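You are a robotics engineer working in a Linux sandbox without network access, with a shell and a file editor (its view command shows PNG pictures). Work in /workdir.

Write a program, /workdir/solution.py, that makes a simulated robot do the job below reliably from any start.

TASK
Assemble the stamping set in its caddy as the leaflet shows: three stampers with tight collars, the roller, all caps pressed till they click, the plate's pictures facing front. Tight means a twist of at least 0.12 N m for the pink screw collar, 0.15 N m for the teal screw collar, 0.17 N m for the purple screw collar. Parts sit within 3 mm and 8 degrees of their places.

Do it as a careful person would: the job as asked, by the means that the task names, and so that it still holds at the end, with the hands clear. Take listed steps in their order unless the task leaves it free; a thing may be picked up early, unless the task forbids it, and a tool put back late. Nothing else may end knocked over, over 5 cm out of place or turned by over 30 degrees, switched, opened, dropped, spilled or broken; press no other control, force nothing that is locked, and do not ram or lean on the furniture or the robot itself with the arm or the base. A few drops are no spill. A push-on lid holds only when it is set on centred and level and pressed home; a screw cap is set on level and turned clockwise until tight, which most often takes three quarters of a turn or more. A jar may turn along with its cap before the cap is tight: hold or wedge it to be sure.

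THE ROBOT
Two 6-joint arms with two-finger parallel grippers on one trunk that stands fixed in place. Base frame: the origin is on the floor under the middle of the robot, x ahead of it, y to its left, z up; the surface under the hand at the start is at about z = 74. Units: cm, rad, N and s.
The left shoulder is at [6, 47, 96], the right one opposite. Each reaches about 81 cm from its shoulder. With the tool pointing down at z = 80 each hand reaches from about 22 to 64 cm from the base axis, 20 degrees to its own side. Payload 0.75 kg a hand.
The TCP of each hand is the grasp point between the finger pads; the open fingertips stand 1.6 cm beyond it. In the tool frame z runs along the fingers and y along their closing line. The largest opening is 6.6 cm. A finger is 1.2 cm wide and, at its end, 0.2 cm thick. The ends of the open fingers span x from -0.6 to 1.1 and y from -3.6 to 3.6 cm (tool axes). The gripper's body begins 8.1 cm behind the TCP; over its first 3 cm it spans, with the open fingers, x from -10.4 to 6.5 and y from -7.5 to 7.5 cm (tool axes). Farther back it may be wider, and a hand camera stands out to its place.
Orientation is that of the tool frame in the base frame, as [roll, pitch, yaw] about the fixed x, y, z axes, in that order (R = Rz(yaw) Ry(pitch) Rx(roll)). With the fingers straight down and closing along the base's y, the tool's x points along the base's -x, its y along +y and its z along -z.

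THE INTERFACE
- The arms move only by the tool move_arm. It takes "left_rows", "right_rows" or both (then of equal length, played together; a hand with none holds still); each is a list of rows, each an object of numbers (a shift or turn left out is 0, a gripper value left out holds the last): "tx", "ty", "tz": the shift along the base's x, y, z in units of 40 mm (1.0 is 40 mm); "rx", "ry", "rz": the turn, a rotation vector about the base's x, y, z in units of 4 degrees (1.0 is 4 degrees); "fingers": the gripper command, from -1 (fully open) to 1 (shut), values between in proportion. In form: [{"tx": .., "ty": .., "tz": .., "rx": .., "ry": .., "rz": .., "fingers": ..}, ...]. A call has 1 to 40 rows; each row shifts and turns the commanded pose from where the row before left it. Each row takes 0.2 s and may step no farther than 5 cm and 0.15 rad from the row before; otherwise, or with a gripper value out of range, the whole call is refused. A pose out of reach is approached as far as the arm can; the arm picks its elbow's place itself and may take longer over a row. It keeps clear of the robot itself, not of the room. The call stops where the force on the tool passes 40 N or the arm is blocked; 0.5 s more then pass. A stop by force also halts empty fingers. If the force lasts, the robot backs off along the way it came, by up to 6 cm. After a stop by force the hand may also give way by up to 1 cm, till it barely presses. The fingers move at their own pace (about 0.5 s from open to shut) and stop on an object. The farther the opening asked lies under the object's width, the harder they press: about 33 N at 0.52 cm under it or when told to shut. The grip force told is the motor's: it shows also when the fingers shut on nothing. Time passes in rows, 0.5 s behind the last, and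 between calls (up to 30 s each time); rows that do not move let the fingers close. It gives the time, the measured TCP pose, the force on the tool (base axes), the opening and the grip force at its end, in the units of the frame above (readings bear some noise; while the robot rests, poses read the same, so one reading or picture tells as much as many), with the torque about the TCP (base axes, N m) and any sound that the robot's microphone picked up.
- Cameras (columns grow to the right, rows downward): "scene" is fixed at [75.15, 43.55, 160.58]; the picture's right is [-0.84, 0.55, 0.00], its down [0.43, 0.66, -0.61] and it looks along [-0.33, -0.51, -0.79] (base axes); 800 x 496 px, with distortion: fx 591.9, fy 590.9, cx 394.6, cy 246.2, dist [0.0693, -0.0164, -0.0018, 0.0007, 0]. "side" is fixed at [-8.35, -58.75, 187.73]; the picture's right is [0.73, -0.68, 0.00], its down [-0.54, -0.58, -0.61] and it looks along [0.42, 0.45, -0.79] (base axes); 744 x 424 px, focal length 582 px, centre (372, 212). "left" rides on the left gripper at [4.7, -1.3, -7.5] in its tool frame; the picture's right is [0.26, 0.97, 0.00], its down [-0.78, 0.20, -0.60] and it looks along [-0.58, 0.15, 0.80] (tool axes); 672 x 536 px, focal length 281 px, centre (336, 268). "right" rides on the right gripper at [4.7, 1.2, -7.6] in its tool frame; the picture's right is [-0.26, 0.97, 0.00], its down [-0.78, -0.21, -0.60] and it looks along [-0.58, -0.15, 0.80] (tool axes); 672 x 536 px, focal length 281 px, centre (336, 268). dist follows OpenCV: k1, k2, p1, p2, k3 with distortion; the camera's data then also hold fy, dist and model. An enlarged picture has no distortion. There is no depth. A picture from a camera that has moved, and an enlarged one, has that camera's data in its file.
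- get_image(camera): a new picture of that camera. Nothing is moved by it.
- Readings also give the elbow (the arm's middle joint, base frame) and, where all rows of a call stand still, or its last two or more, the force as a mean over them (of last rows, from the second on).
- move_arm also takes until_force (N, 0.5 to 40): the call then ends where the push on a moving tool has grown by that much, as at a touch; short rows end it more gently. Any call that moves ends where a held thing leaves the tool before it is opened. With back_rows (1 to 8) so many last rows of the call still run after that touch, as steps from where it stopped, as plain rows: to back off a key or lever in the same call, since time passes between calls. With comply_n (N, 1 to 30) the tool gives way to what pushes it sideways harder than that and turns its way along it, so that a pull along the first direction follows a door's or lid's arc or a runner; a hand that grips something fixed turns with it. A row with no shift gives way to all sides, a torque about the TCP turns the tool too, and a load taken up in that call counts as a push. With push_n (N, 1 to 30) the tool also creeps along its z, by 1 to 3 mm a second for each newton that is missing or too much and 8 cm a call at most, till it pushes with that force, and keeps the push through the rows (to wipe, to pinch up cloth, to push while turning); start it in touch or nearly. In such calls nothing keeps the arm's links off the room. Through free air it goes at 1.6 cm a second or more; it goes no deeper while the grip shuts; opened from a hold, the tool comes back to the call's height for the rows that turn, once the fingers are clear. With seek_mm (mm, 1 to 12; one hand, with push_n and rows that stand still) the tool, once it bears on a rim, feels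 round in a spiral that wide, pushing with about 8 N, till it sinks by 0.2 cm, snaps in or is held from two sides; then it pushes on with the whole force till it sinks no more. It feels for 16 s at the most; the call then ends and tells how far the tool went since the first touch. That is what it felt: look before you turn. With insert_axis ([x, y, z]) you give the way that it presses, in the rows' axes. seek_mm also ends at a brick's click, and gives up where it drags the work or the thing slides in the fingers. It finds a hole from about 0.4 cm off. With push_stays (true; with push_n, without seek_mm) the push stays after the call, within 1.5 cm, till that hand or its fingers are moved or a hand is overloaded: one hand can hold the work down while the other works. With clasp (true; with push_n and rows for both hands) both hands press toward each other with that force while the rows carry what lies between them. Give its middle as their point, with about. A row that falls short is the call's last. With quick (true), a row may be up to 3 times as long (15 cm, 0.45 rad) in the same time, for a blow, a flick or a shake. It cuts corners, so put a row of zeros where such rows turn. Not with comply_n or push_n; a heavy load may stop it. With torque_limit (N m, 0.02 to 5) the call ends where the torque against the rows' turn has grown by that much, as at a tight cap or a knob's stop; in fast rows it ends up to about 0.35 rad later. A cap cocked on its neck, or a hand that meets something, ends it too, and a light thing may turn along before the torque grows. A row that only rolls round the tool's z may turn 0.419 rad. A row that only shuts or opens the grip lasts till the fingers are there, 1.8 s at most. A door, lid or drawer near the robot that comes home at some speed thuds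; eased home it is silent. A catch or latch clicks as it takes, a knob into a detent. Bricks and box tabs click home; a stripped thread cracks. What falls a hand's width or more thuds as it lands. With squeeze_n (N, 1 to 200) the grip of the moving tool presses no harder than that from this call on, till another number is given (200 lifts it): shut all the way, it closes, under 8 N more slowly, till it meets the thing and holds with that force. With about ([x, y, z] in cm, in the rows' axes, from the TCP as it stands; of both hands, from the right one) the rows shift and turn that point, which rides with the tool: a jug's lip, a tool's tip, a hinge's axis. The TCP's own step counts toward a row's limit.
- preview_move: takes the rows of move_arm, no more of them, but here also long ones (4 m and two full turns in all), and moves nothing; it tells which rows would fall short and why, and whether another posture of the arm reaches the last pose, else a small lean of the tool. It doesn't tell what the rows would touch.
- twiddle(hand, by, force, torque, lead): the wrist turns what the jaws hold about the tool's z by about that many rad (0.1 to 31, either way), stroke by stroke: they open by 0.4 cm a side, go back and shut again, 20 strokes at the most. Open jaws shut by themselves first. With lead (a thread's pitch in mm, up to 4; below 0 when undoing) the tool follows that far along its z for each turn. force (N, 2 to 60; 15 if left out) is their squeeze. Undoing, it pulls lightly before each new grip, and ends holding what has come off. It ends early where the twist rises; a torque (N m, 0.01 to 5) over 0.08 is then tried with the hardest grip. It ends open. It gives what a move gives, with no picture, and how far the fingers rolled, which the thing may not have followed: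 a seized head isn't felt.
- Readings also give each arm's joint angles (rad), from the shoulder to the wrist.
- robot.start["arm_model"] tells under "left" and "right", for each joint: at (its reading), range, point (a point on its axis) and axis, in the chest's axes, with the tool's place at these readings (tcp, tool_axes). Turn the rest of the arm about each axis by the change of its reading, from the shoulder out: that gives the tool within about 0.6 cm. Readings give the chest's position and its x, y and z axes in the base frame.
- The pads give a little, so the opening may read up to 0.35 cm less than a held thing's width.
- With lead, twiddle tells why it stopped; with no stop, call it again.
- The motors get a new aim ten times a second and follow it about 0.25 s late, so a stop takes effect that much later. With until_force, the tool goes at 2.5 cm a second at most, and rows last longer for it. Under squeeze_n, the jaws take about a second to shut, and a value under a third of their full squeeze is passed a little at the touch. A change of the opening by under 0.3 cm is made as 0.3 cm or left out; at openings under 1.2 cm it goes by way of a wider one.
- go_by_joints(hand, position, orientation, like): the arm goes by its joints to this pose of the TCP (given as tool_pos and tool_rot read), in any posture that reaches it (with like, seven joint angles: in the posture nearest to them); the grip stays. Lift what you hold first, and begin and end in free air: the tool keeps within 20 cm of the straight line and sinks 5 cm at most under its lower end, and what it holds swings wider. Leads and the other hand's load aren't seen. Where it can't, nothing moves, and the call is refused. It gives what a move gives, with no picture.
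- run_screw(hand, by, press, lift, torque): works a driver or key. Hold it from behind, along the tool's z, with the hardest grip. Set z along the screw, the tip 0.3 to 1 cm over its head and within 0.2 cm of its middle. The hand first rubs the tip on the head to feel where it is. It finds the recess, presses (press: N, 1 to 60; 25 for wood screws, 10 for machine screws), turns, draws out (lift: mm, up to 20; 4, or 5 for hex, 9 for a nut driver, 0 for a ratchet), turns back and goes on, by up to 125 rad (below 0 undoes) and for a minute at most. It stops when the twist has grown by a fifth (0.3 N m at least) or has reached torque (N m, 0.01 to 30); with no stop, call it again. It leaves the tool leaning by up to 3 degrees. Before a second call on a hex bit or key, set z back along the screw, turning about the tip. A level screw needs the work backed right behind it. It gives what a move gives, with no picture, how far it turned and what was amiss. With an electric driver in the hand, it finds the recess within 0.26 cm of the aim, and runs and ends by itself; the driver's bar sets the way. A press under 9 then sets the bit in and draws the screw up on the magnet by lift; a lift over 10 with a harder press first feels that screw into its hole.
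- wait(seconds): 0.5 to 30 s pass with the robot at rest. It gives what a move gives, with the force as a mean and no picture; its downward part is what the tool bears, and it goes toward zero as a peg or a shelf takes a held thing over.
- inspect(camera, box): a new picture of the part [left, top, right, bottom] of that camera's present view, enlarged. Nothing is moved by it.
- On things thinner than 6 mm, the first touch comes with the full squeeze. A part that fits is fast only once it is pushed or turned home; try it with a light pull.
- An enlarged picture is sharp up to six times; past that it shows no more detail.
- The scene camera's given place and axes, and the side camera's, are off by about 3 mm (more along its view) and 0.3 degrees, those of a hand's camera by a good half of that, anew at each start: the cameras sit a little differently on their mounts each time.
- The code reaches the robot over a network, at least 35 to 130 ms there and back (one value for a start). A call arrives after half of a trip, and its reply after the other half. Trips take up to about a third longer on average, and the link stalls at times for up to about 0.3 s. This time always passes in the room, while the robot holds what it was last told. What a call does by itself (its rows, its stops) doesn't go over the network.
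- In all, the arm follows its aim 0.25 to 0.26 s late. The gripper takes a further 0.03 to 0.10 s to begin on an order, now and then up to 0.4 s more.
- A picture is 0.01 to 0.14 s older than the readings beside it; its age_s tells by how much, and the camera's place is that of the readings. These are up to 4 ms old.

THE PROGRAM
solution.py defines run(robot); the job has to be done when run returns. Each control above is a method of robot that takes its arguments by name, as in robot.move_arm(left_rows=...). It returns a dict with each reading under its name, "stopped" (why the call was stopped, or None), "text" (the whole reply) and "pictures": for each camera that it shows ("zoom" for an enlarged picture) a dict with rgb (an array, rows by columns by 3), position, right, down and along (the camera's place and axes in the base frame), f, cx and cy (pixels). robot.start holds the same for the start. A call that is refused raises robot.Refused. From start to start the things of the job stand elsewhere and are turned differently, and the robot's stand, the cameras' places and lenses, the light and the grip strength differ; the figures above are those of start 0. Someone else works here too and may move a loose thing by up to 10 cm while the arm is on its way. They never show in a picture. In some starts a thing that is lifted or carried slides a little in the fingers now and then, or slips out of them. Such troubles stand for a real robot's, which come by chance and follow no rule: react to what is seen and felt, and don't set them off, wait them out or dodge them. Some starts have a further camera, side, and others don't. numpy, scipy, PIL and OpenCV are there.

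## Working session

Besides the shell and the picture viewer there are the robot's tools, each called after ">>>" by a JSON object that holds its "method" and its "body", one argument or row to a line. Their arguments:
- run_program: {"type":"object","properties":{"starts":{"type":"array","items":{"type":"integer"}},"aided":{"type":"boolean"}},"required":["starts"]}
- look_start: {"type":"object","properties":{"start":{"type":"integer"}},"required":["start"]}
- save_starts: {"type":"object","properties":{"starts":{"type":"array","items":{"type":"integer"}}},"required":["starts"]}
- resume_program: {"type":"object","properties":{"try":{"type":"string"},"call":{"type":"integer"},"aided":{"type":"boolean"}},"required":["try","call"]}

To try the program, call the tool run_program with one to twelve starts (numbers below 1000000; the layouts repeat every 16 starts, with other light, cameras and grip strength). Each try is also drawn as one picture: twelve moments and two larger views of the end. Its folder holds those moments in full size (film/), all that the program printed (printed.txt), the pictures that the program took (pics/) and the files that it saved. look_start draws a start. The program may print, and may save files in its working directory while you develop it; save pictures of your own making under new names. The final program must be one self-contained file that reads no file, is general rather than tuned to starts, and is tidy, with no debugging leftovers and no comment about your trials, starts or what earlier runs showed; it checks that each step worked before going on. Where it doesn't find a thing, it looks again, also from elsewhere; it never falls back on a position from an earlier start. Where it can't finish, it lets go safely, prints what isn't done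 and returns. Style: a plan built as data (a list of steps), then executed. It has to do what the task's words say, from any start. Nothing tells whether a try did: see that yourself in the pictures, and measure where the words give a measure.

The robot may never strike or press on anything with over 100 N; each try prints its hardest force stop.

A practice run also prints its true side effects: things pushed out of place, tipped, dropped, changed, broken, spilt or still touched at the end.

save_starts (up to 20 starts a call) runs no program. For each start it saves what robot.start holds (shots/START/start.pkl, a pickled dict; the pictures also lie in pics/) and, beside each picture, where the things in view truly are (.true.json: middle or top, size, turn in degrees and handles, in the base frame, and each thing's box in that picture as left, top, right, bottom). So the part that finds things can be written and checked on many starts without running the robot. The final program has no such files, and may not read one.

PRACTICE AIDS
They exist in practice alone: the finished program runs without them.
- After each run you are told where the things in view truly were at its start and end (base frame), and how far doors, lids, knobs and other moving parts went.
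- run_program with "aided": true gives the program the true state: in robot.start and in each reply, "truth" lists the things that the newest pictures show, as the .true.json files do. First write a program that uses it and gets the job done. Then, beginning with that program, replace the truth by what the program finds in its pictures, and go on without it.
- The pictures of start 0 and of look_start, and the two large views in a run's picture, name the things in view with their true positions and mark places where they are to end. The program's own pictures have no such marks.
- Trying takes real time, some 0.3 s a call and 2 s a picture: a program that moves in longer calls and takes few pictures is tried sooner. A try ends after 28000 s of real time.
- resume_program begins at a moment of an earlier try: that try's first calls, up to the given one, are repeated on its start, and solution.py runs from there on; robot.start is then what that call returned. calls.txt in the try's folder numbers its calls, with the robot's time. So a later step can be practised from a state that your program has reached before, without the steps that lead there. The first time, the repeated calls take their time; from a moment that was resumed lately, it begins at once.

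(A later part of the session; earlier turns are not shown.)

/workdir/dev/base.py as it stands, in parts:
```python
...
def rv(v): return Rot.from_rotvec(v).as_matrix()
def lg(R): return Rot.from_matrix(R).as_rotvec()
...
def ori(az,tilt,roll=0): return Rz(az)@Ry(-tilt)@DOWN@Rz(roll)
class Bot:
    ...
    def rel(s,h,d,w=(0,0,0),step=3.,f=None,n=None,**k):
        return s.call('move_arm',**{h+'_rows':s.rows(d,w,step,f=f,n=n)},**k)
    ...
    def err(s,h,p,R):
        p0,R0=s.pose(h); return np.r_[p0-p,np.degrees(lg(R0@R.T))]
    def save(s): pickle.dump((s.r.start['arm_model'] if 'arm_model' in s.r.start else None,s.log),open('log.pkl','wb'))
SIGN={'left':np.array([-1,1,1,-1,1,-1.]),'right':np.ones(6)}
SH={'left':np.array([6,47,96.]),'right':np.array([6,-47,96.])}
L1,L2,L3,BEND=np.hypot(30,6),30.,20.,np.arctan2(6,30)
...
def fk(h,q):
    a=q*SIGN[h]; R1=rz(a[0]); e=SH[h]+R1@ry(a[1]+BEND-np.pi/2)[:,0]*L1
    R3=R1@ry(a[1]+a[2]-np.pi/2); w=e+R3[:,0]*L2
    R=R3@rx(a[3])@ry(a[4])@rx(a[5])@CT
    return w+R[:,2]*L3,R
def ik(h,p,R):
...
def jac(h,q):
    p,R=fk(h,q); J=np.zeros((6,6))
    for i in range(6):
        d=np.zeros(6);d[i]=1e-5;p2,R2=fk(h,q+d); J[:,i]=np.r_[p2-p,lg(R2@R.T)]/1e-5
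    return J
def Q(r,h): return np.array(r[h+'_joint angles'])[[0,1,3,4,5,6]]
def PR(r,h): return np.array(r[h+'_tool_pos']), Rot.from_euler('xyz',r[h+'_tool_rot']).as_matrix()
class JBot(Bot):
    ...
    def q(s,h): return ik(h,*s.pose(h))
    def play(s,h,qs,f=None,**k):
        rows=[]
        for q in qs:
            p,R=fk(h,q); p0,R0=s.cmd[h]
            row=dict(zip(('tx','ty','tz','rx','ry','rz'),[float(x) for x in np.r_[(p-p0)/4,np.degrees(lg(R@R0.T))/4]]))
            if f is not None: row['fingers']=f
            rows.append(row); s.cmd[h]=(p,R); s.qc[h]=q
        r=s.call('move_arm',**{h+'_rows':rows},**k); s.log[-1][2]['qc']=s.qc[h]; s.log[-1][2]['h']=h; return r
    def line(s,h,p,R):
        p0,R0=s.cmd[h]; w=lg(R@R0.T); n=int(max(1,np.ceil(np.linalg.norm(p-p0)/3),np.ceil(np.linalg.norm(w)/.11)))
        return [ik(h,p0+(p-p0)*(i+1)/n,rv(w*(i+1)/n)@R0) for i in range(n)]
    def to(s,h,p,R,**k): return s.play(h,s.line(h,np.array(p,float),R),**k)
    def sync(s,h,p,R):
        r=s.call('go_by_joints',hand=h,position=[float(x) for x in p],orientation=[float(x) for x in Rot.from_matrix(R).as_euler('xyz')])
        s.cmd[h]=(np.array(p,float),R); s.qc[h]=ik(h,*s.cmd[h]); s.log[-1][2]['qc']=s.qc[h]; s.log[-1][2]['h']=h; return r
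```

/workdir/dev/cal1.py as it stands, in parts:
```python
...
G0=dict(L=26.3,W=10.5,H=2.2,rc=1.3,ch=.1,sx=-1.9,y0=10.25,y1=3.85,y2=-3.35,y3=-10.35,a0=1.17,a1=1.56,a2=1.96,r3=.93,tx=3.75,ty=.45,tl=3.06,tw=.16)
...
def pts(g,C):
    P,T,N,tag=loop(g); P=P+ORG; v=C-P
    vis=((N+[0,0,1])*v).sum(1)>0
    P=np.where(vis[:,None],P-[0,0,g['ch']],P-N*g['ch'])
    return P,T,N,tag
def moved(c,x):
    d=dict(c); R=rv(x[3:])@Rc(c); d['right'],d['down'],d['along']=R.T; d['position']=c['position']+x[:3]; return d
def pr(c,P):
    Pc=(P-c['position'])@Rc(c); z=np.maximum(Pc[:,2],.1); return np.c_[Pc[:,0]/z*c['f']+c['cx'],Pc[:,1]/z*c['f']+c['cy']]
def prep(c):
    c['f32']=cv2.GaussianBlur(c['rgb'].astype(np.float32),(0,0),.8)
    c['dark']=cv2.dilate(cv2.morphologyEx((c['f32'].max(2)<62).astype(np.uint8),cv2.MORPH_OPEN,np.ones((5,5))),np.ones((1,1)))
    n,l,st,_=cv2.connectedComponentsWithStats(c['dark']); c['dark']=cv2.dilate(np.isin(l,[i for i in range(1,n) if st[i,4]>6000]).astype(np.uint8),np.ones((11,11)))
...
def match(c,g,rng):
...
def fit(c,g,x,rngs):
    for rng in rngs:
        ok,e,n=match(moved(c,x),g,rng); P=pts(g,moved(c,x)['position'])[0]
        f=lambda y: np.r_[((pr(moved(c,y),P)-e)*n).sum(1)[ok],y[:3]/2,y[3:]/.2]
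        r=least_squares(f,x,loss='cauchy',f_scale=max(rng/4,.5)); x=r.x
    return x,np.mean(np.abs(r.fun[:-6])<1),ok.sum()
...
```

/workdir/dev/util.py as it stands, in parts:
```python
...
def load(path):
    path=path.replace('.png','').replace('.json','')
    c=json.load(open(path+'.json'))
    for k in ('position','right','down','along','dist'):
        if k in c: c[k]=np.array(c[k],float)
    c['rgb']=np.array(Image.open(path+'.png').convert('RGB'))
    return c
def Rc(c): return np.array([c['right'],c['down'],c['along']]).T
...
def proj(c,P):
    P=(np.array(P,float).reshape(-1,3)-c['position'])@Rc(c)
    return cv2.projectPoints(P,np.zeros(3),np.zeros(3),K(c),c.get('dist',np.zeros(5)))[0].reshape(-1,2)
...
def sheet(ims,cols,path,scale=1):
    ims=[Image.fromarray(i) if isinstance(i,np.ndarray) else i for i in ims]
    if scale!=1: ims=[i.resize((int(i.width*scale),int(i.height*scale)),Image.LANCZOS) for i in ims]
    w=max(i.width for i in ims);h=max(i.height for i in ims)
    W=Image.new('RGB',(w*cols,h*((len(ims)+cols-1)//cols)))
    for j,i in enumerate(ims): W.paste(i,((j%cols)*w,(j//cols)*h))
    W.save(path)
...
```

```bash
cd /workdir/dev; cat > cal2.py <<'EOF'
from cal1 import *
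fs=sorted(glob.glob('../runs/005_start0/pics/*_left.png'))[1:]+sorted(glob.glob('../runs/005_start0/pics/*_right.png'))[1:]
cs=[load(f) for f in fs]+[load('../runs/005_start0/pics/%d_zoom'%k) for k in (157,160,161,162)]
for c in cs: prep(c)
X=np.array(pickle.load(open('../tmp/X.pkl','rb'))); X[24:]=0
keys=[k for k in G0 if k not in('H','rc')]; g=dict(G0)
for i in range(24,28): X[i]=fit(cs[i],g,X[i],[14,10,7,5,3,2])[0]
for it in range(4):
    M=[match(moved(c,x),g,2.5) for c,x in zip(cs,X)]
    def res(y,i,gg):
        c=moved(cs[i],y); ok,e,n=M[i]; r=((pr(c,pts(gg,moved(cs[i],X[i])['position'])[0])-e)*n).sum(1)[ok]
        return np.r_[r,(y[:3]/.3 if i>=24 else y[:3]/30),(y[3:]/.005 if i>=24 else y[3:]/3)]
    for sub in range(3):
        nk=len(keys); H=np.zeros((nk+6*28,)*2); b=np.zeros(nk+6*28)
        for i in range(28):
            r=res(X[i],i,g); J=np.zeros((len(r),nk+6))
            for j,k in enumerate(keys): J[:,j]=(res(X[i],i,{**g,k:g[k]+1e-4})-r)/1e-4
            for j in range(6): J[:,nk+j]=(res(X[i]+np.eye(6)[j]*1e-5,i,g)-r)/1e-5
            w=1/(1+(r/.5)**2); w[-6:]=1; idx=np.r_[:nk,nk+6*i:nk+6*i+6]
            H[np.ix_(idx,idx)]+=J.T@(J*w[:,None]); b[idx]+=J.T@(w*r)
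        H[0,0]+=1e8
        d=-np.linalg.solve(H+1e-3*np.eye(len(b)),b)
        for j,k in enumerate(keys): g[k]+=d[j]
        X+=d[nk:].reshape(-1,6)
    print({k:round(float(v),3) for k,v in g.items()}, np.median([np.median(np.abs(res(X[i],i,g))) for i in range(28)]))
for x in X: print(x[:3],np.degrees(x[3:]))
pickle.dump((g,X),open('../tmp/X2.pkl','wb'))
EOF
python3 cal2.py
```

```text
{'L': 26.3, 'W': 10.595, 'H': 2.2, 'rc': 1.3, 'ch': 0.201, 'sx': -1.905, 'y0': 10.236, 'y1': 3.867, 'y2': -3.301, 'y3': -10.262, 'a0': 1.112, 'a1': 1.504, 'a2': 1.907, 'r3': 0.897, 'tx': 3.686, 'ty': 0.5, 'tl': 3.053, 'tw': 0.142} 0.16152114890793762
{'L': 26.3, 'W': 10.598, 'H': 2.2, 'rc': 1.3, 'ch': 0.207, 'sx': -1.903, 'y0': 10.229, 'y1': 3.866, 'y2': -3.295, 'y3': -10.258, 'a0': 1.104, 'a1': 1.497, 'a2': 1.902, 'r3': 0.896, 'tx': 3.682, 'ty': 0.505, 'tl': 3.039, 'tw': 0.139} 0.16354061428113315
{'L': 26.3, 'W': 10.598, 'H': 2.2, 'rc': 1.3, 'ch': 0.204, 'sx': -1.903, 'y0': 10.228, 'y1': 3.865, 'y2': -3.295, 'y3': -10.257, 'a0': 1.103, 'a1': 1.496, 'a2': 1.901, 'r3': 0.895, 'tx': 3.683, 'ty': 0.506, 'tl': 3.035, 'tw': 0.138} 0.16893442361813707
{'L': 26.3, 'W': 10.598, 'H': 2.2, 'rc': 1.3, 'ch': 0.205, 'sx': -1.903, 'y0': 10.228, 'y1': 3.865, 'y2': -3.295, 'y3': -10.258, 'a0': 1.103, 'a1': 1.496, 'a2': 1.902, 'r3': 0.895, 'tx': 3.683, 'ty': 0.506, 'tl': 3.034, 'tw': 0.138} 0.15636345727230463
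[ 0.26  0.07 -0.05] [1.44 0.79 0.08]
[ 0.19  0.03 -0.11] [1.37 0.85 0.04]
[0.41 0.08 0.  ] [1.64 0.64 0.27]
[ 0.27  0.08 -0.05] [1.51 0.35 0.28]
[ 0.42  0.23 -0.03] [1.37 0.93 0.07]
[ 0.43  0.13 -0.02] [1.12 0.07 0.8 ]
[ 0.12 -0.04  0.01] [ 1.35  1.32 -0.65]
[ 0.09 -0.02 -0.14] [ 1.29  0.95 -0.05]
[ 0.62  0.09 -0.11] [1.6  0.63 0.3 ]
[ 0.5  -0.16 -0.54] [ 1.28 -0.13  0.24]
[ 0.17  0.01 -0.23] [1.27 0.76 0.14]
[ 0.27  0.04 -0.06] [1.48 0.79 0.11]
[ 0.02 -0.41 -0.19] [-0.11  0.28  0.33]
[ 0.06 -0.46 -0.23] [-0.31  0.05  0.11]
[ 0.1  -0.37 -0.14] [0.1  0.55 0.58]
[-0.05 -0.26 -0.18] [-0.01  0.4   0.48]
[ 0.19 -0.34 -0.22] [0.2  0.43 0.55]
[-0.05 -0.44 -0.36] [-0.66  0.27  0.09]
[ 0.2 -0.4 -0.2] [ 0.38 -0.08  0.38]
[ 0.09 -0.53 -0.26] [-0.45  0.01 -0.11]
[ 0.16 -0.23 -0.04] [0.12 0.92 0.6 ]
[ 0.07 -0.33 -0.33] [-0.19  0.28  0.38]
[ 0.05 -0.31 -0.12] [0.13 0.32 0.52]
[ 0.02 -0.4  -0.21] [-0.15  0.27  0.29]
[-0.18 -0.55 -0.38] [-0.14  0.06 -0.32]
[-0.18 -0.53 -0.35] [-0.11  0.09 -0.27]
[ 0.19  0.31 -0.31] [ 0.01  0.01 -0.09]
[ 0.17  0.15 -0.16] [ 0.    0.04 -0.08]
```

```bash
cd /workdir/dev; cat > cal3.py <<'EOF'
from cal1 import *
g,X=pickle.load(open('../tmp/X2.pkl','rb'))
fs=sorted(glob.glob('../runs/005_start0/pics/*_left.png'))[1:]+sorted(glob.glob('../runs/005_start0/pics/*_right.png'))[1:]
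cs=[load(f) for f in fs]
am,log=pickle.load(open('../runs/005_start0/log.pkl','rb'))
D=[];last=None
for n,k,r in log:
    if 'time' in r: last=r
    if n=='get_image':
        h=k['camera']; c=cs[len(D)]; p,R=PR(last,h); ct=moved(c,X[len(D)])
        D.append(dict(h=h,q=ik(h,p,R),p=p,R=R,cp=R.T@(c['position']-p),cR=R.T@Rc(c),tp=ct['position'],tR=Rc(ct)))
for d in D:
    Rt=d['tR']@d['cR'].T; pt=d['tp']-Rt@d['cp']
    print(d['h'][0],'q',d['q'],'cp',d['cp'],'dTCP',pt-d['p'],'drot',np.degrees(lg(Rt@d['R'].T)),'tool',np.degrees(lg(d['R'].T@Rt)))
def gtau(h,q):
    # gravity lever arms at each joint
    out=np.zeros(6)
    def pot(q):
        a=q*SIGN[h]; e=-np.sin(a[1]+BEND-np.pi/2)*L1; w=e-np.sin(a[1]+a[2]-np.pi/2)*L2; p,R=fk(h,q)
        return .8*e/2+.9*(e+w)/2+1.0*(w+R[2,2]*8)
    for i in range(6): out[i]=-(pot(q+np.eye(6)[i]*1e-4)-pot(q))/1e-4*.0981
    return out
for h in SH:
    DD=[d for d in D if d['h']==h]
    for d in DD: d['tau']=gtau(h,d['q'])
    for name,sc in (('offs',0),('offs+flex',1)):
        def res(x):
            out=[]
            for d in DD:
                p0,R0=fk(h,d['q']); p,R=fk(h,d['q']+x[:6]+sc*x[15:21]*d['tau'])
                out.append(np.r_[(p+R@(d['cp']+x[6:9])+x[12:15]-d['tp'])/.05,np.degrees(lg(R@rv(x[9:12])@d['cR']@d['tR'].T))/.1])
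            return np.r_[np.concatenate(out),x[:6]/.03,x[6:9]/.15,x[9:12]/.003,x[12:15]/.2,x[15:21]/.02]
        r=least_squares(res,np.zeros(21)); x=r.x; e=r.fun[:len(DD)*6].reshape(-1,6)*np.r_[[.05]*3,[.1]*3]
        print(h,name,'off deg',np.degrees(x[:6]),'mount',x[6:9],np.degrees(x[9:12]),'base',x[12:15],'flex',np.degrees(x[15:21]),'rms',e.std(0))
    print(e)
EOF
python3 cal3.py
```

```text
l q [ 0.78  0.67  1.29 -0.01  0.78  0.01] cp [ 4.68 -1.37 -7.45] dTCP [ 0.2   0.2  -0.24] drot [1.44 0.79 0.08] tool [-0.45  1.58  0.11]
l q [ 0.8   0.73  1.3  -0.02  0.54  0.03] cp [ 4.69 -1.37 -7.46] dTCP [ 0.14  0.13 -0.32] drot [1.37 0.85 0.04] tool [-0.33  1.57  0.18]
l q [ 0.83  0.68  1.13 -0.01  1.18  0.05] cp [ 4.68 -1.38 -7.46] dTCP [ 0.34  0.3  -0.14] drot [1.64 0.64 0.27] tool [-0.74  1.61 -0.16]
l q [ 0.83  0.71  1.17 -0.01  1.13 -1.  ] cp [ 4.55 -1.23 -7.49] dTCP [ 0.25  0.27 -0.2 ] drot [1.51 0.35 0.28] tool [ 0.7   1.4  -0.16]
l q [ 0.83  0.7   1.17 -0.01  1.13  1.09] cp [ 4.78 -1.38 -7.48] dTCP [ 0.3   0.41 -0.07] drot [1.37 0.93 0.07] tool [-1.57  0.54 -0.02]
l q [ 0.94  0.73  1.23 -0.57  0.83  1.08] cp [ 4.78 -1.39 -7.53] dTCP [ 0.42  0.32 -0.02] drot [1.12 0.07 0.8 ] tool [-1.35  0.28 -0.06]
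l q [ 0.69  0.71  1.27  0.55  0.79 -1.02] cp [ 4.62 -1.3  -7.43] dTCP [-0.05  0.02 -0.22] drot [ 1.35  1.32 -0.65] tool [ 1.23  1.56 -0.07]
l q [ 0.8   0.73  1.37 -0.06  0.21  0.07] cp [ 4.71 -1.38 -7.45] dTCP [ 0.06  0.01 -0.37] drot [ 1.29  0.95 -0.05] tool [-0.12  1.58  0.21]
l q [0.83 0.55 1.14 0.   1.48 0.04] cp [ 4.66 -1.39 -7.47] dTCP [ 0.55  0.32 -0.21] drot [1.6  0.63 0.3 ] tool [-0.68  1.57 -0.32]
l q [ 0.93  0.34  1.67 -0.07  0.82 -0.6 ] cp [ 4.59 -1.29 -7.44] dTCP [ 0.54 -0.02 -0.66] drot [ 1.28 -0.13  0.24] tool [-0.15  1.3   0.08]
l q [0.65 0.64 1.24 0.02 0.95 0.72] cp [ 4.76 -1.36 -7.5 ] dTCP [ 0.09  0.17 -0.3 ] drot [1.27 0.76 0.14] tool [-1.35  0.63  0.01]
l q [ 0.79  0.66  1.29 -0.    0.78  0.  ] cp [ 4.69 -1.34 -7.45] dTCP [ 0.21  0.18 -0.25] drot [1.48 0.79 0.11] tool [-0.49  1.61  0.09]
r q [ 0.74  0.59  1.41  0.02  0.73 -0.06] cp [ 4.64  1.19 -7.54] dTCP [-0.03 -0.38 -0.23] drot [-0.11  0.28  0.33] tool [-0.24  0.28 -0.26]
r q [ 0.75  0.66  1.42  0.04  0.47 -0.06] cp [ 4.69  1.24 -7.53] dTCP [ 0.05 -0.47 -0.26] drot [-0.31  0.05  0.11] tool [ 0.09  0.26 -0.2 ]
r q [ 0.77  0.57  1.32  0.    1.1  -0.01] cp [ 4.67  1.23 -7.53] dTCP [ 0.01 -0.31 -0.18] drot [0.1  0.55 0.58] tool [-0.54  0.31 -0.5 ]
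r q [0.77 0.59 1.35 0.   1.05 1.03] cp [ 4.68  1.27 -7.59] dTCP [-0.09 -0.22 -0.22] drot [-0.01  0.4   0.48] tool [ 0.08  0.44 -0.43]
r q [ 0.77  0.59  1.35  0.    1.05 -1.06] cp [ 4.75  1.23 -7.57] dTCP [ 0.08 -0.31 -0.2 ] drot [0.2  0.43 0.55] tool [-0.4  -0.37 -0.47]
r q [ 0.9   0.65  1.38 -0.59  0.76  1.08] cp [ 4.63  1.25 -7.54] dTCP [-0.07 -0.47 -0.4 ] drot [-0.66  0.27  0.09] tool [ 0.45  0.38 -0.41]
r q [ 0.64  0.65  1.38  0.6   0.77 -1.12] cp [ 4.68  1.22 -7.53] dTCP [ 0.15 -0.36 -0.15] drot [ 0.38 -0.08  0.38] tool [-0.2  -0.38 -0.33]
r q [ 0.76  0.66  1.49  0.14  0.15 -0.16] cp [ 4.66  1.2  -7.53] dTCP [ 0.1  -0.56 -0.31] drot [-0.45  0.01 -0.11] tool [ 0.29  0.32 -0.16]
r q [ 0.77  0.44  1.32 -0.    1.41 -0.01] cp [ 4.69  1.24 -7.6 ] dTCP [ 0.01 -0.17 -0.1 ] drot [0.12 0.92 0.6 ] tool [-0.72  0.56 -0.62]
r q [ 0.88  0.23  1.81 -0.05  0.77  0.91] cp [ 4.64  1.27 -7.57] dTCP [ 0.03 -0.31 -0.36] drot [-0.19  0.28  0.38] tool [ 0.11  0.36 -0.34]
r q [ 0.58  0.53  1.35  0.05  0.94 -0.93] cp [ 4.71  1.2  -7.55] dTCP [-0.03 -0.27 -0.12] drot [0.13 0.32 0.52] tool [-0.43 -0.21 -0.4 ]
r q [ 0.74  0.59  1.41  0.02  0.73 -0.05] cp [ 4.65  1.18 -7.56] dTCP [-0.03 -0.38 -0.25] drot [-0.15  0.27  0.29] tool [-0.19  0.29 -0.24]
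left offs off deg [ 0.33 -0.6   0.64 -0.71  1.3   0.72] mount [-0.15  0.08 -0.12] [-0.08  0.22 -0.01] base [ 0.7  -0.18 -0.47] flex [0. 0. 0. 0. 0. 0.] rms [0.11 0.09 0.13 0.09 0.2  0.05]
left offs+flex off deg [ 0.38  1.7  -3.36 -0.7   1.29  0.76] mount [-0.12  0.06 -0.11] [-0.11  0.22 -0.01] base [ 0.64 -0.02 -0.26] flex [ 0.   -0.19  0.83 -0.22  0.09  0.  ] rms [0.1  0.08 0.09 0.15 0.23 0.06]
[[ 0.04 -0.02 -0.04 -0.01 -0.02  0.05]
 [ 0.07  0.01  0.03 -0.07 -0.04  0.02]
 [-0.05 -0.03 -0.04 -0.05 -0.11 -0.02]
 [ 0.   -0.13  0.07 -0.03 -0.1  -0.06]
 [-0.05 -0.08 -0.1  -0.01 -0.27  0.11]
 [-0.01 -0.   -0.02  0.02  0.02 -0.1 ]
 [ 0.06 -0.03 -0.07 -0.22 -0.32  0.1 ]
 [ 0.12  0.06 -0.02 -0.07  0.    0.01]
 [-0.21 -0.07 -0.    0.15 -0.14  0.  ]
 [-0.16  0.19  0.25  0.43  0.57 -0.02]
 [ 0.12  0.09  0.02  0.02  0.33 -0.03]
 [ 0.03  0.02 -0.05 -0.04 -0.02  0.01]]
right offs off deg [-0.48 -0.03  0.19  0.66  0.24 -1.21] mount [ 0.06 -0.05 -0.21] [ 0.06 -0.11 -0.01] base [-0.02  0.09 -0.31] flex [0. 0. 0. 0. 0. 0.] rms [0.04 0.03 0.06 0.05 0.11 0.05]
right offs+flex off deg [-0.48  0.64  0.51  0.65  0.27 -1.22] mount [ 0.06 -0.04 -0.23] [ 0.04 -0.07 -0.01] base [-0.09  0.03 -0.27] flex [-0.   -0.05 -0.14 -0.32 -0.07  0.  ] rms [0.04 0.04 0.05 0.06 0.1  0.05]
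[[ 0.04 -0.01 -0.01 -0.   -0.03  0.02]
 [ 0.01 -0.   -0.01  0.05  0.03  0.09]
 [-0.02  0.03 -0.01 -0.02 -0.06 -0.06]
 [ 0.03 -0.04  0.03  0.    0.11 -0.  ]
 [-0.02  0.06  0.03 -0.07  0.12 -0.05]
 [ 0.04  0.03  0.1   0.    0.11  0.05]
 [-0.02 -0.   -0.01 -0.01  0.05 -0.07]
 [-0.    0.02 -0.04  0.03 -0.09  0.08]
 [-0.05 -0.05 -0.09  0.1  -0.23  0.01]
 [-0.09  0.04  0.08 -0.13  0.12 -0.03]
 [ 0.04 -0.06 -0.07 -0.02  0.03 -0.03]
 [ 0.04 -0.01  0.01  0.03 -0.02  0.06]]
```

```bash
cd /workdir; cat dev/base.py > solution.py; cat >> solution.py <<'EOF'
def run(robot):
    b=JBot(robot); t0=time.time()
    np.set_printoptions(precision=1,suppress=True,linewidth=220)
    h='left'
    b.sync('right',(25,-38,108),ori(30,0))
    p=np.array([46,7,88.]);R=ori(-45,25)
    b.sync(h,p,R); q0=b.qc[h].copy()
    for j,st in ((2,2e-3),(0,1e-3),(4,2e-3),(1,3e-3)):
        for a in list(range(1,15))+list(range(13,-8,-1))+[0]:
            b.play(h,[q0+np.eye(6)[j]*a*st]); b.log[-1][2]['tag']=j
    for i in range(6):
        b.to(h,p+[0,0,3],R); b.to(h,p,R); b.log[-1][2]['tag']=10; print(b.err(h,p,R)*10)
    for i in range(6):
        b.to(h,p+[0,0,3],R); b.rel(h,(0,0,-3),n=10); b.cmd[h]=(p,R); b.qc[h]=q0; b.log[-1][2]['tag']=11; print(b.err(h,p,R)*10)
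    b.save()
EOF
```

```text
(no output)
```

>>> {"method": "run_program", "body": {
  "starts": [1]
}}

```text
start 1: the program ran to its end; ended at 150 s after 170 calls; force stops 0; side effects: none; picture: runs/006_start1/film.png
truly, at the start (base frame, cm): pink stamper barrel middle [57.1, 6.2, 77.4], turned 66.0 degrees; small jelly head middle [42.3, 31.3, 74.9], turned -90.0 degrees; teal stamper barrel middle [57.4, 29.4, 77.4], turned -80.0 degrees; medium jelly head middle [34.9, 28.2, 76.0], turned 126.0 degrees; purple stamper barrel middle [32.3, 16.6, 77.4], turned -25.0 degrees; large jelly head middle [45.7, 22.1, 76.0], turned -113.0 degrees; roller handle middle [60.4, -21.8, 79.8], turned 87.0 degrees; refill roll middle [46.9, -31.3, 77.2], turned -90.0 degrees; winter picture plate middle [32.4, -11.5, 77.8], turned -90.0 degrees; pink screw collar middle [54.0, -21.0, 75.6], turned -90.0 degrees; pink dust cap middle [32.3, -29.5, 75.8], turned -90.0 degrees; teal screw collar middle [39.5, -29.5, 75.6], turned -90.0 degrees; teal dust cap middle [31.1, -0.9, 75.8], turned -142.0 degrees; purple screw collar middle [39.5, -21.2, 75.6], turned -90.0 degrees; purple dust cap middle [31.9, 8.2, 75.8], turned 38.0 degrees; yellow end cap middle [46.7, -21.2, 75.4], turned -90.0 degrees
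truly, at the end (base frame, cm): pink stamper barrel middle [57.1, 6.2, 77.4], turned 66.0 degrees; small jelly head middle [42.3, 31.3, 74.9], turned -90.0 degrees; teal stamper barrel middle [57.4, 29.4, 77.4], turned -80.0 degrees; medium jelly head middle [34.9, 28.2, 76.0], turned 126.0 degrees; purple stamper barrel middle [32.3, 16.6, 77.4], turned -25.0 degrees; large jelly head middle [45.7, 22.1, 76.0], turned -113.0 degrees; roller handle middle [60.4, -21.8, 79.8], turned 87.0 degrees; refill roll middle [46.9, -31.3, 77.2], turned -90.0 degrees; winter picture plate middle [32.4, -11.5, 77.8], turned -90.0 degrees; pink screw collar middle [54.0, -21.0, 75.6], turned -90.0 degrees; pink dust cap middle [32.3, -29.5, 75.8], turned -90.0 degrees; teal screw collar middle [39.5, -29.5, 75.6], turned -90.0 degrees; teal dust cap middle [31.1, -0.9, 75.8], turned -142.0 degrees; purple screw collar middle [39.5, -21.2, 75.6], turned -90.0 degrees; purple dust cap middle [31.9, 8.2, 75.8], turned 38.0 degrees; yellow end cap middle [46.7, -21.2, 75.4], turned -90.0 degrees
[-1.1  1.  -4.2  4.4  5.6  0.7]
[-0.6  0.5 -4.9  4.4  5.6  0.7]
[-1.3  1.2 -5.2  4.4  5.6  0.7]
[-1.1  0.8 -3.8  4.4  5.6  0.7]
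[-1.6  1.7 -3.6  4.   5.2  0.7]
[-0.7  0.6 -3.8  4.4  5.6 -0.5]
[-1.   1.1 -4.1  3.6  4.8 -0.5]
[-0.4  0.7 -3.9  3.6  4.8 -0.5]
[-1.   1.3 -4.4  3.6  4.8  0.7]
[-1.1  1.4 -4.4  3.2  5.1  0.4]
[-1.2  1.4 -5.1  4.4  5.6 -0.5]
[-1.4  1.4 -3.   3.6  4.8  0.7]
```

```bash
cd /workdir/dev; python3 -c "import matplotlib" ; cat >> util.py <<'EOF'
def plot(series,w=520,h=260,title=''):
    im=np.full((h,w,3),255,np.uint8); cols=[(0,0,0),(220,0,0),(0,150,0),(0,0,220),(200,120,0),(160,0,160),(0,160,160)]
    al=np.concatenate([np.ravel(s) for s in series]); lo,hi=al.min(),al.max()+1e-9
    for t in np.linspace(lo,hi,5):
        y=int(h-10-(t-lo)/(hi-lo)*(h-30)); cv2.line(im,(40,y),(w,y),(225,225,225)); cv2.putText(im,'%.1f'%t,(0,y+3),0,.35,(0,0,0))
    for s,c in zip(series,cols):
        P=np.c_[45+np.arange(len(s))*(w-55)/max(len(s)-1,1),h-10-(np.array(s)-lo)/(hi-lo)*(h-30)].astype(int)
        cv2.polylines(im,[P],False,c,1,cv2.LINE_AA)
        for p in P: cv2.circle(im,tuple(int(v) for v in p),2,c,-1)
    cv2.putText(im,title,(50,12),0,.45,(0,0,0)); return im
EOF
cat > an2.py <<'EOF'
from base import *; from util import *
am,log=pickle.load(open('../runs/006_start1/log.pkl','rb')); h='left'; q0=log[1][2]['qc']; ims=[]
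for j in (2,0,4,1):
    rs=[r for n,k,r in log if r.get('tag')==j]
    qc=np.array([r['qc']-q0 for r in rs])*1e3; q=np.array([Q(r,h)-q0 for r in rs])*1e3
    tau=[]
    for r in rs:
        J=jac(h,Q(r,h)); J[:3]/=100; tau.append(-J.T@np.r_[r[h+'_contact_force'],r[h+'_moment']])
    ims+=[plot([qc[:,j]]+list(q.T),title='joint %d: cmd black, q r g b o m c'%j),plot([np.zeros(len(rs))]+list(np.array(tau).T),title='tau'),plot([np.zeros(len(rs))]+list(np.array([np.array(r[h+'_tool_pos'])-fk(h,r['qc'])[0] for r in rs]).T*10),title='pos err mm')]
sheet(ims,3,'../tmp/a.png')
EOF
python3 an2.py
```

```text
Traceback (most recent call last):
  File "<string>", line 1, in <module>
    import matplotlib
ModuleNotFoundError: No module named 'matplotlib'
```

View /workdir/tmp/a.png

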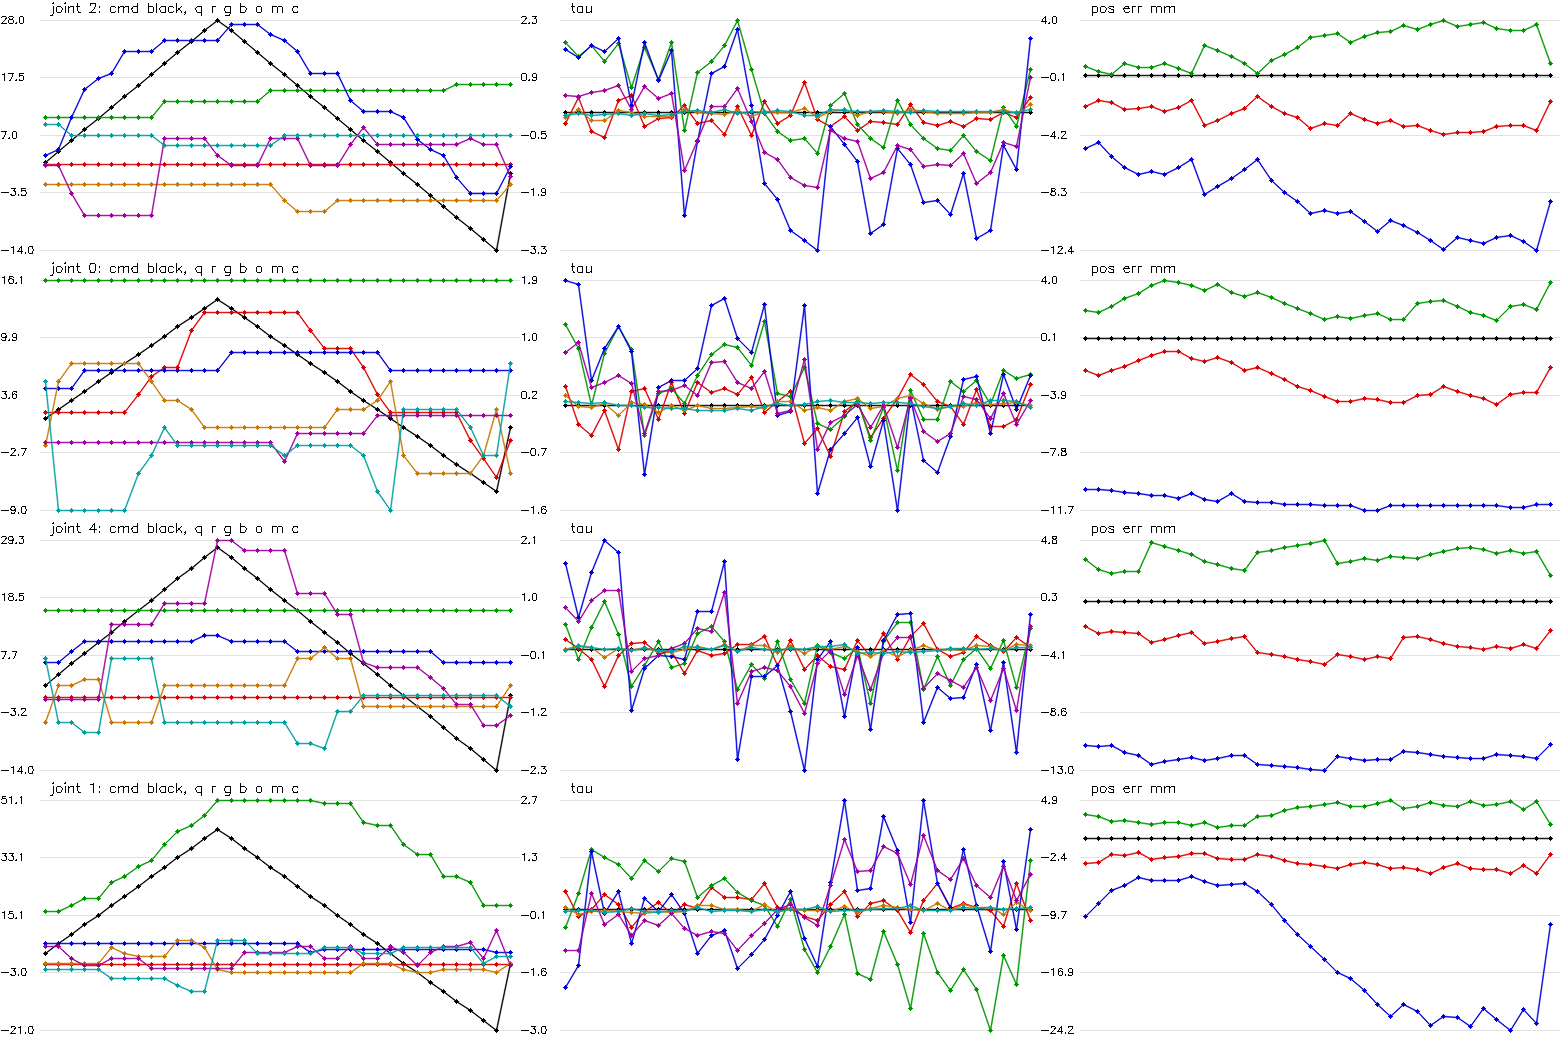

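```bash
cd /workdir; cat > solution.py <<'EOF'
import numpy as np, json, pickle
def run(robot):
    T=robot.start['truth']
    print(type(T), list(T)[:4] if isinstance(T,dict) else str(T)[:300])
    things={}
    def walk(x):
        if isinstance(x,dict):
            if 'name' in x: things[x['name']]=x
            else: [walk(v) for v in x.values()]
        elif isinstance(x,list): [walk(v) for v in x]
    walk(T); out={}
    for cam in ('scene','side'):
        c=robot.start['pictures'][cam]; h,w=c['rgb'].shape[:2]
        for n,t in things.items():
            d=np.array(t['centre'])-c['position']; z=d@c['along']
            u=c['cx']+c['f']*(d@c['right'])/z; v=c['cy']+c['f']*(d@c['down'])/z
            k=8 if 'handle' in n else 12
            bx=[max(0,int(u-w/k)),max(0,int(v-h/k)),min(w,int(u+w/k)),min(h,int(v+h/k))]
            if bx[2]-bx[0]>20 and bx[3]-bx[1]>20:
                out[cam,n]=(t,robot.inspect(camera=cam,box=bx)['pictures']['zoom'])
    pickle.dump(out,open('zooms.pkl','wb'))
EOF
```

```text
(no output)
```

>>> {"method": "run_program", "body": {
  "starts": [10,11,6,15],
  "aided": true
}}

```text
start 10: the program ran to its end; ended at 2 s after 32 calls; force stops 0; side effects: none; picture: runs/007_start10/film.png
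truly, at the start (base frame, cm): pink stamper barrel middle [54.7, 23.8, 76.6], turned -31.0 degrees; small jelly head middle [27.6, 23.2, 76.0], turned -139.0 degrees; teal stamper barrel middle [58.7, 0.7, 75.6], turned -111.0 degrees; medium jelly head middle [42.0, 21.3, 76.0], turned 24.0 degrees; purple stamper barrel middle [28.4, 35.0, 76.0], turned 3.0 degrees; large jelly head middle [35.1, 15.6, 76.0], turned -171.0 degrees; roller handle middle [50.9, -26.4, 80.6], turned -65.0 degrees; refill roll middle [40.4, -30.8, 77.2], turned 106.0 degrees; winter picture plate middle [27.4, -11.5, 77.8], turned -90.0 degrees; pink screw collar middle [49.0, -21.0, 75.6], turned -90.0 degrees; pink dust cap middle [27.3, -29.5, 75.8], turned -90.0 degrees; teal screw collar middle [34.5, -29.5, 75.6], turned -90.0 degrees; teal dust cap middle [28.0, -4.6, 75.8], turned 23.0 degrees; purple screw collar middle [34.5, -21.2, 75.6], turned -90.0 degrees; purple dust cap middle [27.7, 10.0, 75.8], turned -90.0 degrees; yellow end cap middle [41.7, -21.2, 75.4], turned -90.0 degrees
truly, at the end (base frame, cm): pink stamper barrel middle [54.7, 23.8, 76.6], turned -31.0 degrees; small jelly head middle [27.6, 23.2, 76.0], turned -139.0 degrees; teal stamper barrel middle [58.7, 0.7, 75.6], turned -111.0 degrees; medium jelly head middle [42.0, 21.3, 76.0], turned 24.0 degrees; purple stamper barrel middle [28.4, 35.0, 76.0], turned 3.0 degrees; large jelly head middle [35.1, 15.6, 76.0], turned -171.0 degrees; roller handle middle [50.9, -26.4, 80.6], turned -65.0 degrees; refill roll middle [40.4, -30.8, 77.2], turned 106.0 degrees; winter picture plate middle [27.4, -11.5, 77.8], turned -90.0 degrees; pink screw collar middle [49.0, -21.0, 75.6], turned -90.0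 degrees; pink dust cap middle [27.3, -29.5, 75.8], turned -90.0 degrees; teal screw collar middle [34.5, -29.5, 75.6], turned -90.0 degrees; teal dust cap middle [28.0, -4.6, 75.8], turned 23.0 degrees; purple screw collar middle [34.5, -21.2, 75.6], turned -90.0 degrees; purple dust cap middle [27.7, 10.0, 75.8], turned -90.0 degrees; yellow end cap middle [41.7, -21.2, 75.4], turned -90.0 degrees
<class 'list'> [{'name': 'pink stamper barrel', 'centre': [54.7, 23.8, 76.6], 'size': [2.6, 2.6, 5.2], 'yaw': -31.0, 'tilt': 0, 'foot_top_z': [74.0, 79.2]}, {'name': 'small jelly head', 'centre': [27.6, 23.2, 76.0], 'size': [2.0, 2.0, 2.5], 'yaw': -139.0, 'tilt': 0, 'foot_top_z': [74.8, 77.3]}, {'name': 'teal stam

start 11: the program ran to its end; ended at 4 s after 32 calls; force stops 0; side effects: none; picture: runs/007_start11/film.png
truly, at the start (base frame, cm): pink stamper barrel middle [67.7, 21.7, 75.2], turned 94.0 degrees; small jelly head middle [41.4, 15.2, 76.0], turned -146.0 degrees; teal stamper barrel middle [68.3, 15.7, 75.6], turned -89.0 degrees; medium jelly head middle [38.6, 26.6, 76.0], turned 89.0 degrees; purple stamper barrel middle [46.9, 26.7, 77.4], turned 105.0 degrees; large jelly head middle [51.9, 18.9, 76.0], turned -11.0 degrees; roller handle middle [36.4, -19.6, 80.6], turned -10.0 degrees; refill roll middle [51.7, -29.2, 77.2], turned -90.0 degrees; winter picture plate middle [37.4, -11.5, 77.8], turned -90.0 degrees; pink screw collar middle [59.0, -21.0, 75.6], turned -90.0 degrees; pink dust cap middle [37.3, -29.5, 75.8], turned -90.0 degrees; teal screw collar middle [44.5, -29.5, 75.6], turned -90.0 degrees; teal dust cap middle [37.3, 1.0, 75.8], turned -90.0 degrees; purple screw collar middle [46.1, -21.1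, 75.6], turned -3.0 degrees; purple dust cap middle [37.7, 10.0, 75.8], turned -90.0 degrees; yellow end cap middle [51.7, -21.2, 75.4], turned -90.0 degrees
truly, at the end (base frame, cm): pink stamper barrel middle [67.7, 21.7, 75.2], turned 94.0 degrees; small jelly head middle [41.4, 15.2, 76.0], turned -146.0 degrees; teal stamper barrel middle [68.3, 15.7, 75.6], turned -89.0 degrees; medium jelly head middle [38.6, 26.6, 76.0], turned 89.0 degrees; purple stamper barrel middle [46.9, 26.7, 77.4], turned 105.0 degrees; large jelly head middle [51.9, 18.9, 76.0], turned -11.0 degrees; roller handle middle [36.4, -19.6, 80.6], turned -10.0 degrees; refill roll middle [51.7, -29.2, 77.2], turned -90.0 degrees; winter picture plate middle [37.4, -11.5, 77.8], turned -90.0 degrees; pink screw collar middle [59.0, -21.0, 75.6], turned -90.0 degrees; pink dust cap middle [37.3, -29.5, 75.8], turned -90.0 degrees; teal screw collar middle [44.5, -29.5, 75.6], turned -90.0 degrees; teal dust cap middle [37.3, 1.0, 75.8], turned -90.0 degrees; purple screw collar middle [46.1, -21.1, 75.6], turned -3.0 degrees; purple dust cap middle [37.7, 10.0, 75.8], turned -90.0 degrees; yellow end cap middle [51.7, -21.2, 75.4], turned -90.0 degrees
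<class 'list'> [{'name': 'pink stamper barrel', 'centre': [67.7, 21.7, 75.2], 'size': [2.6, 2.6, 5.2], 'yaw': 94.0, 'tilt': 87, 'foot_top_z': [73.8, 76.6]}, {'name': 'small jelly head', 'centre': [41.4, 15.2, 76.0], 'size': [2.0, 2.0, 2.5], 'yaw': -146.0, 'tilt': 0, 'foot_top_z': [74.8, 77.3]}, {'name': 'teal stam

start 6: the program ran to its end; ended at 5 s after 32 calls; force stops 0; side effects: none; picture: runs/007_start6/film.png
truly, at the start (base frame, cm): pink stamper barrel middle [65.0, 12.3, 76.6], turned 11.0 degrees; small jelly head middle [40.4, 18.3, 76.0], turned 147.0 degrees; teal stamper barrel middle [68.5, 22.0, 75.6], turned 79.0 degrees; medium jelly head middle [42.4, 29.2, 76.0], turned -47.0 degrees; purple stamper barrel middle [51.7, 25.2, 77.4], turned -99.0 degrees; large jelly head middle [49.9, 18.3, 76.0], turned -124.0 degrees; roller handle middle [70.5, -31.9, 75.9], turned -110.0 degrees; refill roll middle [51.7, -29.2, 77.2], turned -90.0 degrees; winter picture plate middle [37.4, -11.5, 77.8], turned -90.0 degrees; pink screw collar middle [59.0, -21.0, 75.6], turned -90.0 degrees; pink dust cap middle [37.3, -29.5, 75.8], turned -90.0 degrees; teal screw collar middle [44.5, -29.5, 75.6], turned -90.0 degrees; teal dust cap middle [37.3, 1.0, 75.8], turned -90.0 degrees; purple screw collar middle [45.1, -19.3, 75.6], turned 13.0 degrees; purple dust cap middle [37.3, 8.8, 75.8], turned -160.0 degrees; yellow end cap middle [51.7, -21.2, 75.4], turned -90.0 degrees
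truly, at the end (base frame, cm): pink stamper barrel middle [65.0, 12.3, 76.6], turned 11.0 degrees; small jelly head middle [40.4, 18.3, 76.0], turned 147.0 degrees; teal stamper barrel middle [68.5, 22.0, 75.6], turned 79.0 degrees; medium jelly head middle [42.4, 29.2, 76.0], turned -47.0 degrees; purple stamper barrel middle [51.7, 25.2, 77.4], turned -99.0 degrees; large jelly head middle [49.9, 18.3, 76.0], turned -124.0 degrees; roller handle middle [70.5, -31.9, 75.9], turned -110.0 degrees; refill roll middle [51.7, -29.2, 77.2], turned -90.0 degrees; winter picture plate middle [37.4, -11.5, 77.8], turned -90.0 degrees; pink screw collar middle [59.0, -21.0, 75.6], turned -90.0 degrees; pink dust cap middle [37.3, -29.5, 75.8], turned -90.0 degrees; teal screw collar middle [44.5, -29.5, 75.6], turned -90.0 degrees; teal dust cap middle [37.3, 1.0, 75.8], turned -90.0 degrees; purple screw collar middle [45.1, -19.3, 75.6], turned 13.0 degrees; purple dust cap middle [37.3, 8.8, 75.8], turned -160.0 degrees; yellow end cap middle [51.7, -21.2, 75.4], turned -90.0 degrees
<class 'list'> [{'name': 'pink stamper barrel', 'centre': [65.0, 12.3, 76.6], 'size': [2.6, 2.6, 5.2], 'yaw': 11.0, 'tilt': 0, 'foot_top_z': [74.0, 79.2]}, {'name': 'small jelly head', 'centre': [40.4, 18.3, 76.0], 'size': [2.0, 2.0, 2.5], 'yaw': 147.0, 'tilt': 0, 'foot_top_z': [74.8, 77.3]}, {'name': 'teal stampe

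start 15: the program ran to its end; ended at 3 s after 32 calls; force stops 0; side effects: none; picture: runs/007_start15/film.png
truly, at the start (base frame, cm): pink stamper barrel middle [52.4, 13.3, 77.4], turned -50.0 degrees; small jelly head middle [39.8, 4.0, 76.0], turned -9.0 degrees; teal stamper barrel middle [68.2, 22.1, 76.6], turned -85.0 degrees; medium jelly head middle [35.0, 26.9, 75.3], turned -177.0 degrees; purple stamper barrel middle [33.4, 17.6, 77.4], turned -167.0 degrees; large jelly head middle [46.6, 16.9, 76.0], turned 149.0 degrees; roller handle middle [59.8, -27.8, 79.8], turned -90.0 degrees; refill roll middle [46.7, -34.2, 77.2], turned -90.0 degrees; winter picture plate middle [32.4, -16.5, 77.8], turned -90.0 degrees; pink screw collar middle [54.3, -27.7, 75.6], turned 96.0 degrees; pink dust cap middle [32.3, -34.5, 75.8], turned -90.0 degrees; teal screw collar middle [39.5, -34.5, 75.6], turned -90.0 degrees; teal dust cap middle [31.2, -0.6, 75.8], turned -10.0 degrees; purple screw collar middle [38.5, -25.9, 75.6], turned 117.0 degrees; purple dust cap middle [32.7, 5.0, 75.8], turned -90.0 degrees; yellow end cap middle [46.7, -26.2, 75.4], turned -90.0 degrees
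truly, at the end (base frame, cm): pink stamper barrel middle [52.4, 13.3, 77.4], turned -50.0 degrees; small jelly head middle [39.8, 4.0, 76.0], turned -9.0 degrees; teal stamper barrel middle [68.2, 22.1, 76.6], turned -85.0 degrees; medium jelly head middle [35.0, 26.9, 75.3], turned -177.0 degrees; purple stamper barrel middle [33.4, 17.6, 77.4], turned -167.0 degrees; large jelly head middle [46.6, 16.9, 76.0], turned 149.0 degrees; roller handle middle [59.8, -27.8, 79.8], turned -90.0 degrees; refill roll middle [46.7, -34.2, 77.2], turned -90.0 degrees; winter picture plate middle [32.4, -16.5, 77.8], turned -90.0 degrees; pink screw collar middle [54.3, -27.7, 75.6], turned 96.0 degrees; pink dust cap middle [32.3, -34.5, 75.8], turned -90.0 degrees; teal screw collar middle [39.5, -34.5, 75.6], turned -90.0 degrees; teal dust cap middle [31.2, -0.6, 75.8], turned -10.0 degrees; purple screw collar middle [38.5, -25.9, 75.6], turned 117.0 degrees; purple dust cap middle [32.7, 5.0, 75.8], turned -90.0 degrees; yellow end cap middle [46.7, -26.2, 75.4], turned -90.0 degrees
<class 'list'> [{'name': 'pink stamper barrel', 'centre': [52.4, 13.3, 77.4], 'size': [2.6, 2.6, 5.2], 'yaw': -50.0, 'tilt': 0, 'foot_top_z': [74.8, 80.0]}, {'name': 'small jelly head', 'centre': [39.8, 4.0, 76.0], 'size': [2.0, 2.0, 2.5], 'yaw': -9.0, 'tilt': 0, 'foot_top_z': [74.8, 77.3]}, {'name': 'teal stamper
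```

```bash
cd /workdir/dev; cat > prof.py <<'EOF'
from util import *; from base import *
def axis(t):
    if t['tilt']<1: return np.array([0,0,1.])
    best=None
    return None
def bill(c,cen,ax,hw,hh,s):
    v=cen-c['position']; u=np.cross(v,ax); u/=np.linalg.norm(u)
    a=(np.arange(int(2*hw*s))+.5)/s-hw; b=hh-(np.arange(int(2*hh*s))+.5)/s
    P=cen+a[None,:,None]*u+b[:,None,None]*ax
    uv=proj(c,P.reshape(-1,3)).reshape(P.shape[:2]+(2,)).astype(np.float32)
    im=cv2.remap(c['rgb'],uv[...,0],uv[...,1],cv2.INTER_CUBIC)
    for k in np.arange(-8,8.1,.5):
        x=int((k+hw)*s); y=int((hh-k)*s); L=12 if k%1==0 else 5
        cv2.line(im,(x,0),(x,L),(255,255,0)); cv2.line(im,(0,y),(L,y),(255,255,0)); cv2.line(im,(im.shape[1]-L,y),(im.shape[1],y),(255,255,0))
    return im
Z={s:pickle.load(open(f'../runs/007_start{s}/zooms.pkl','rb')) for s in (10,11,6,15)}
if __name__=='__main__':
    ims=[]
    for s,cam,n in ((11,'scene','pink stamper barrel'),(11,'scene','teal stamper barrel'),(10,'scene','purple stamper barrel'),(15,'scene','medium jelly head')):
        t,c=Z[s][cam,n]; y=np.radians(t['yaw']-90); ti=np.radians(t['tilt'])
        ax=np.array([np.cos(y)*np.sin(ti),np.sin(y)*np.sin(ti),np.cos(ti)])
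        ims.append(bill(c,np.array(t['centre']),ax,3.2,4,60))
    for s,cam,n in ((11,'side','pink stamper barrel'),(6,'scene','teal stamper barrel'),(10,'side','purple stamper barrel'),(15,'side','medium jelly head')):
        t,c=Z[s][cam,n]; ims.append(cv2.resize(c['rgb'][:,c['rgb'].shape[1]//2-170:c['rgb'].shape[1]//2+170][:424],(384,480)))
    sheet(ims,4,'../tmp/a.png')
EOF
python3 prof.py
```

```text
(no output)
```

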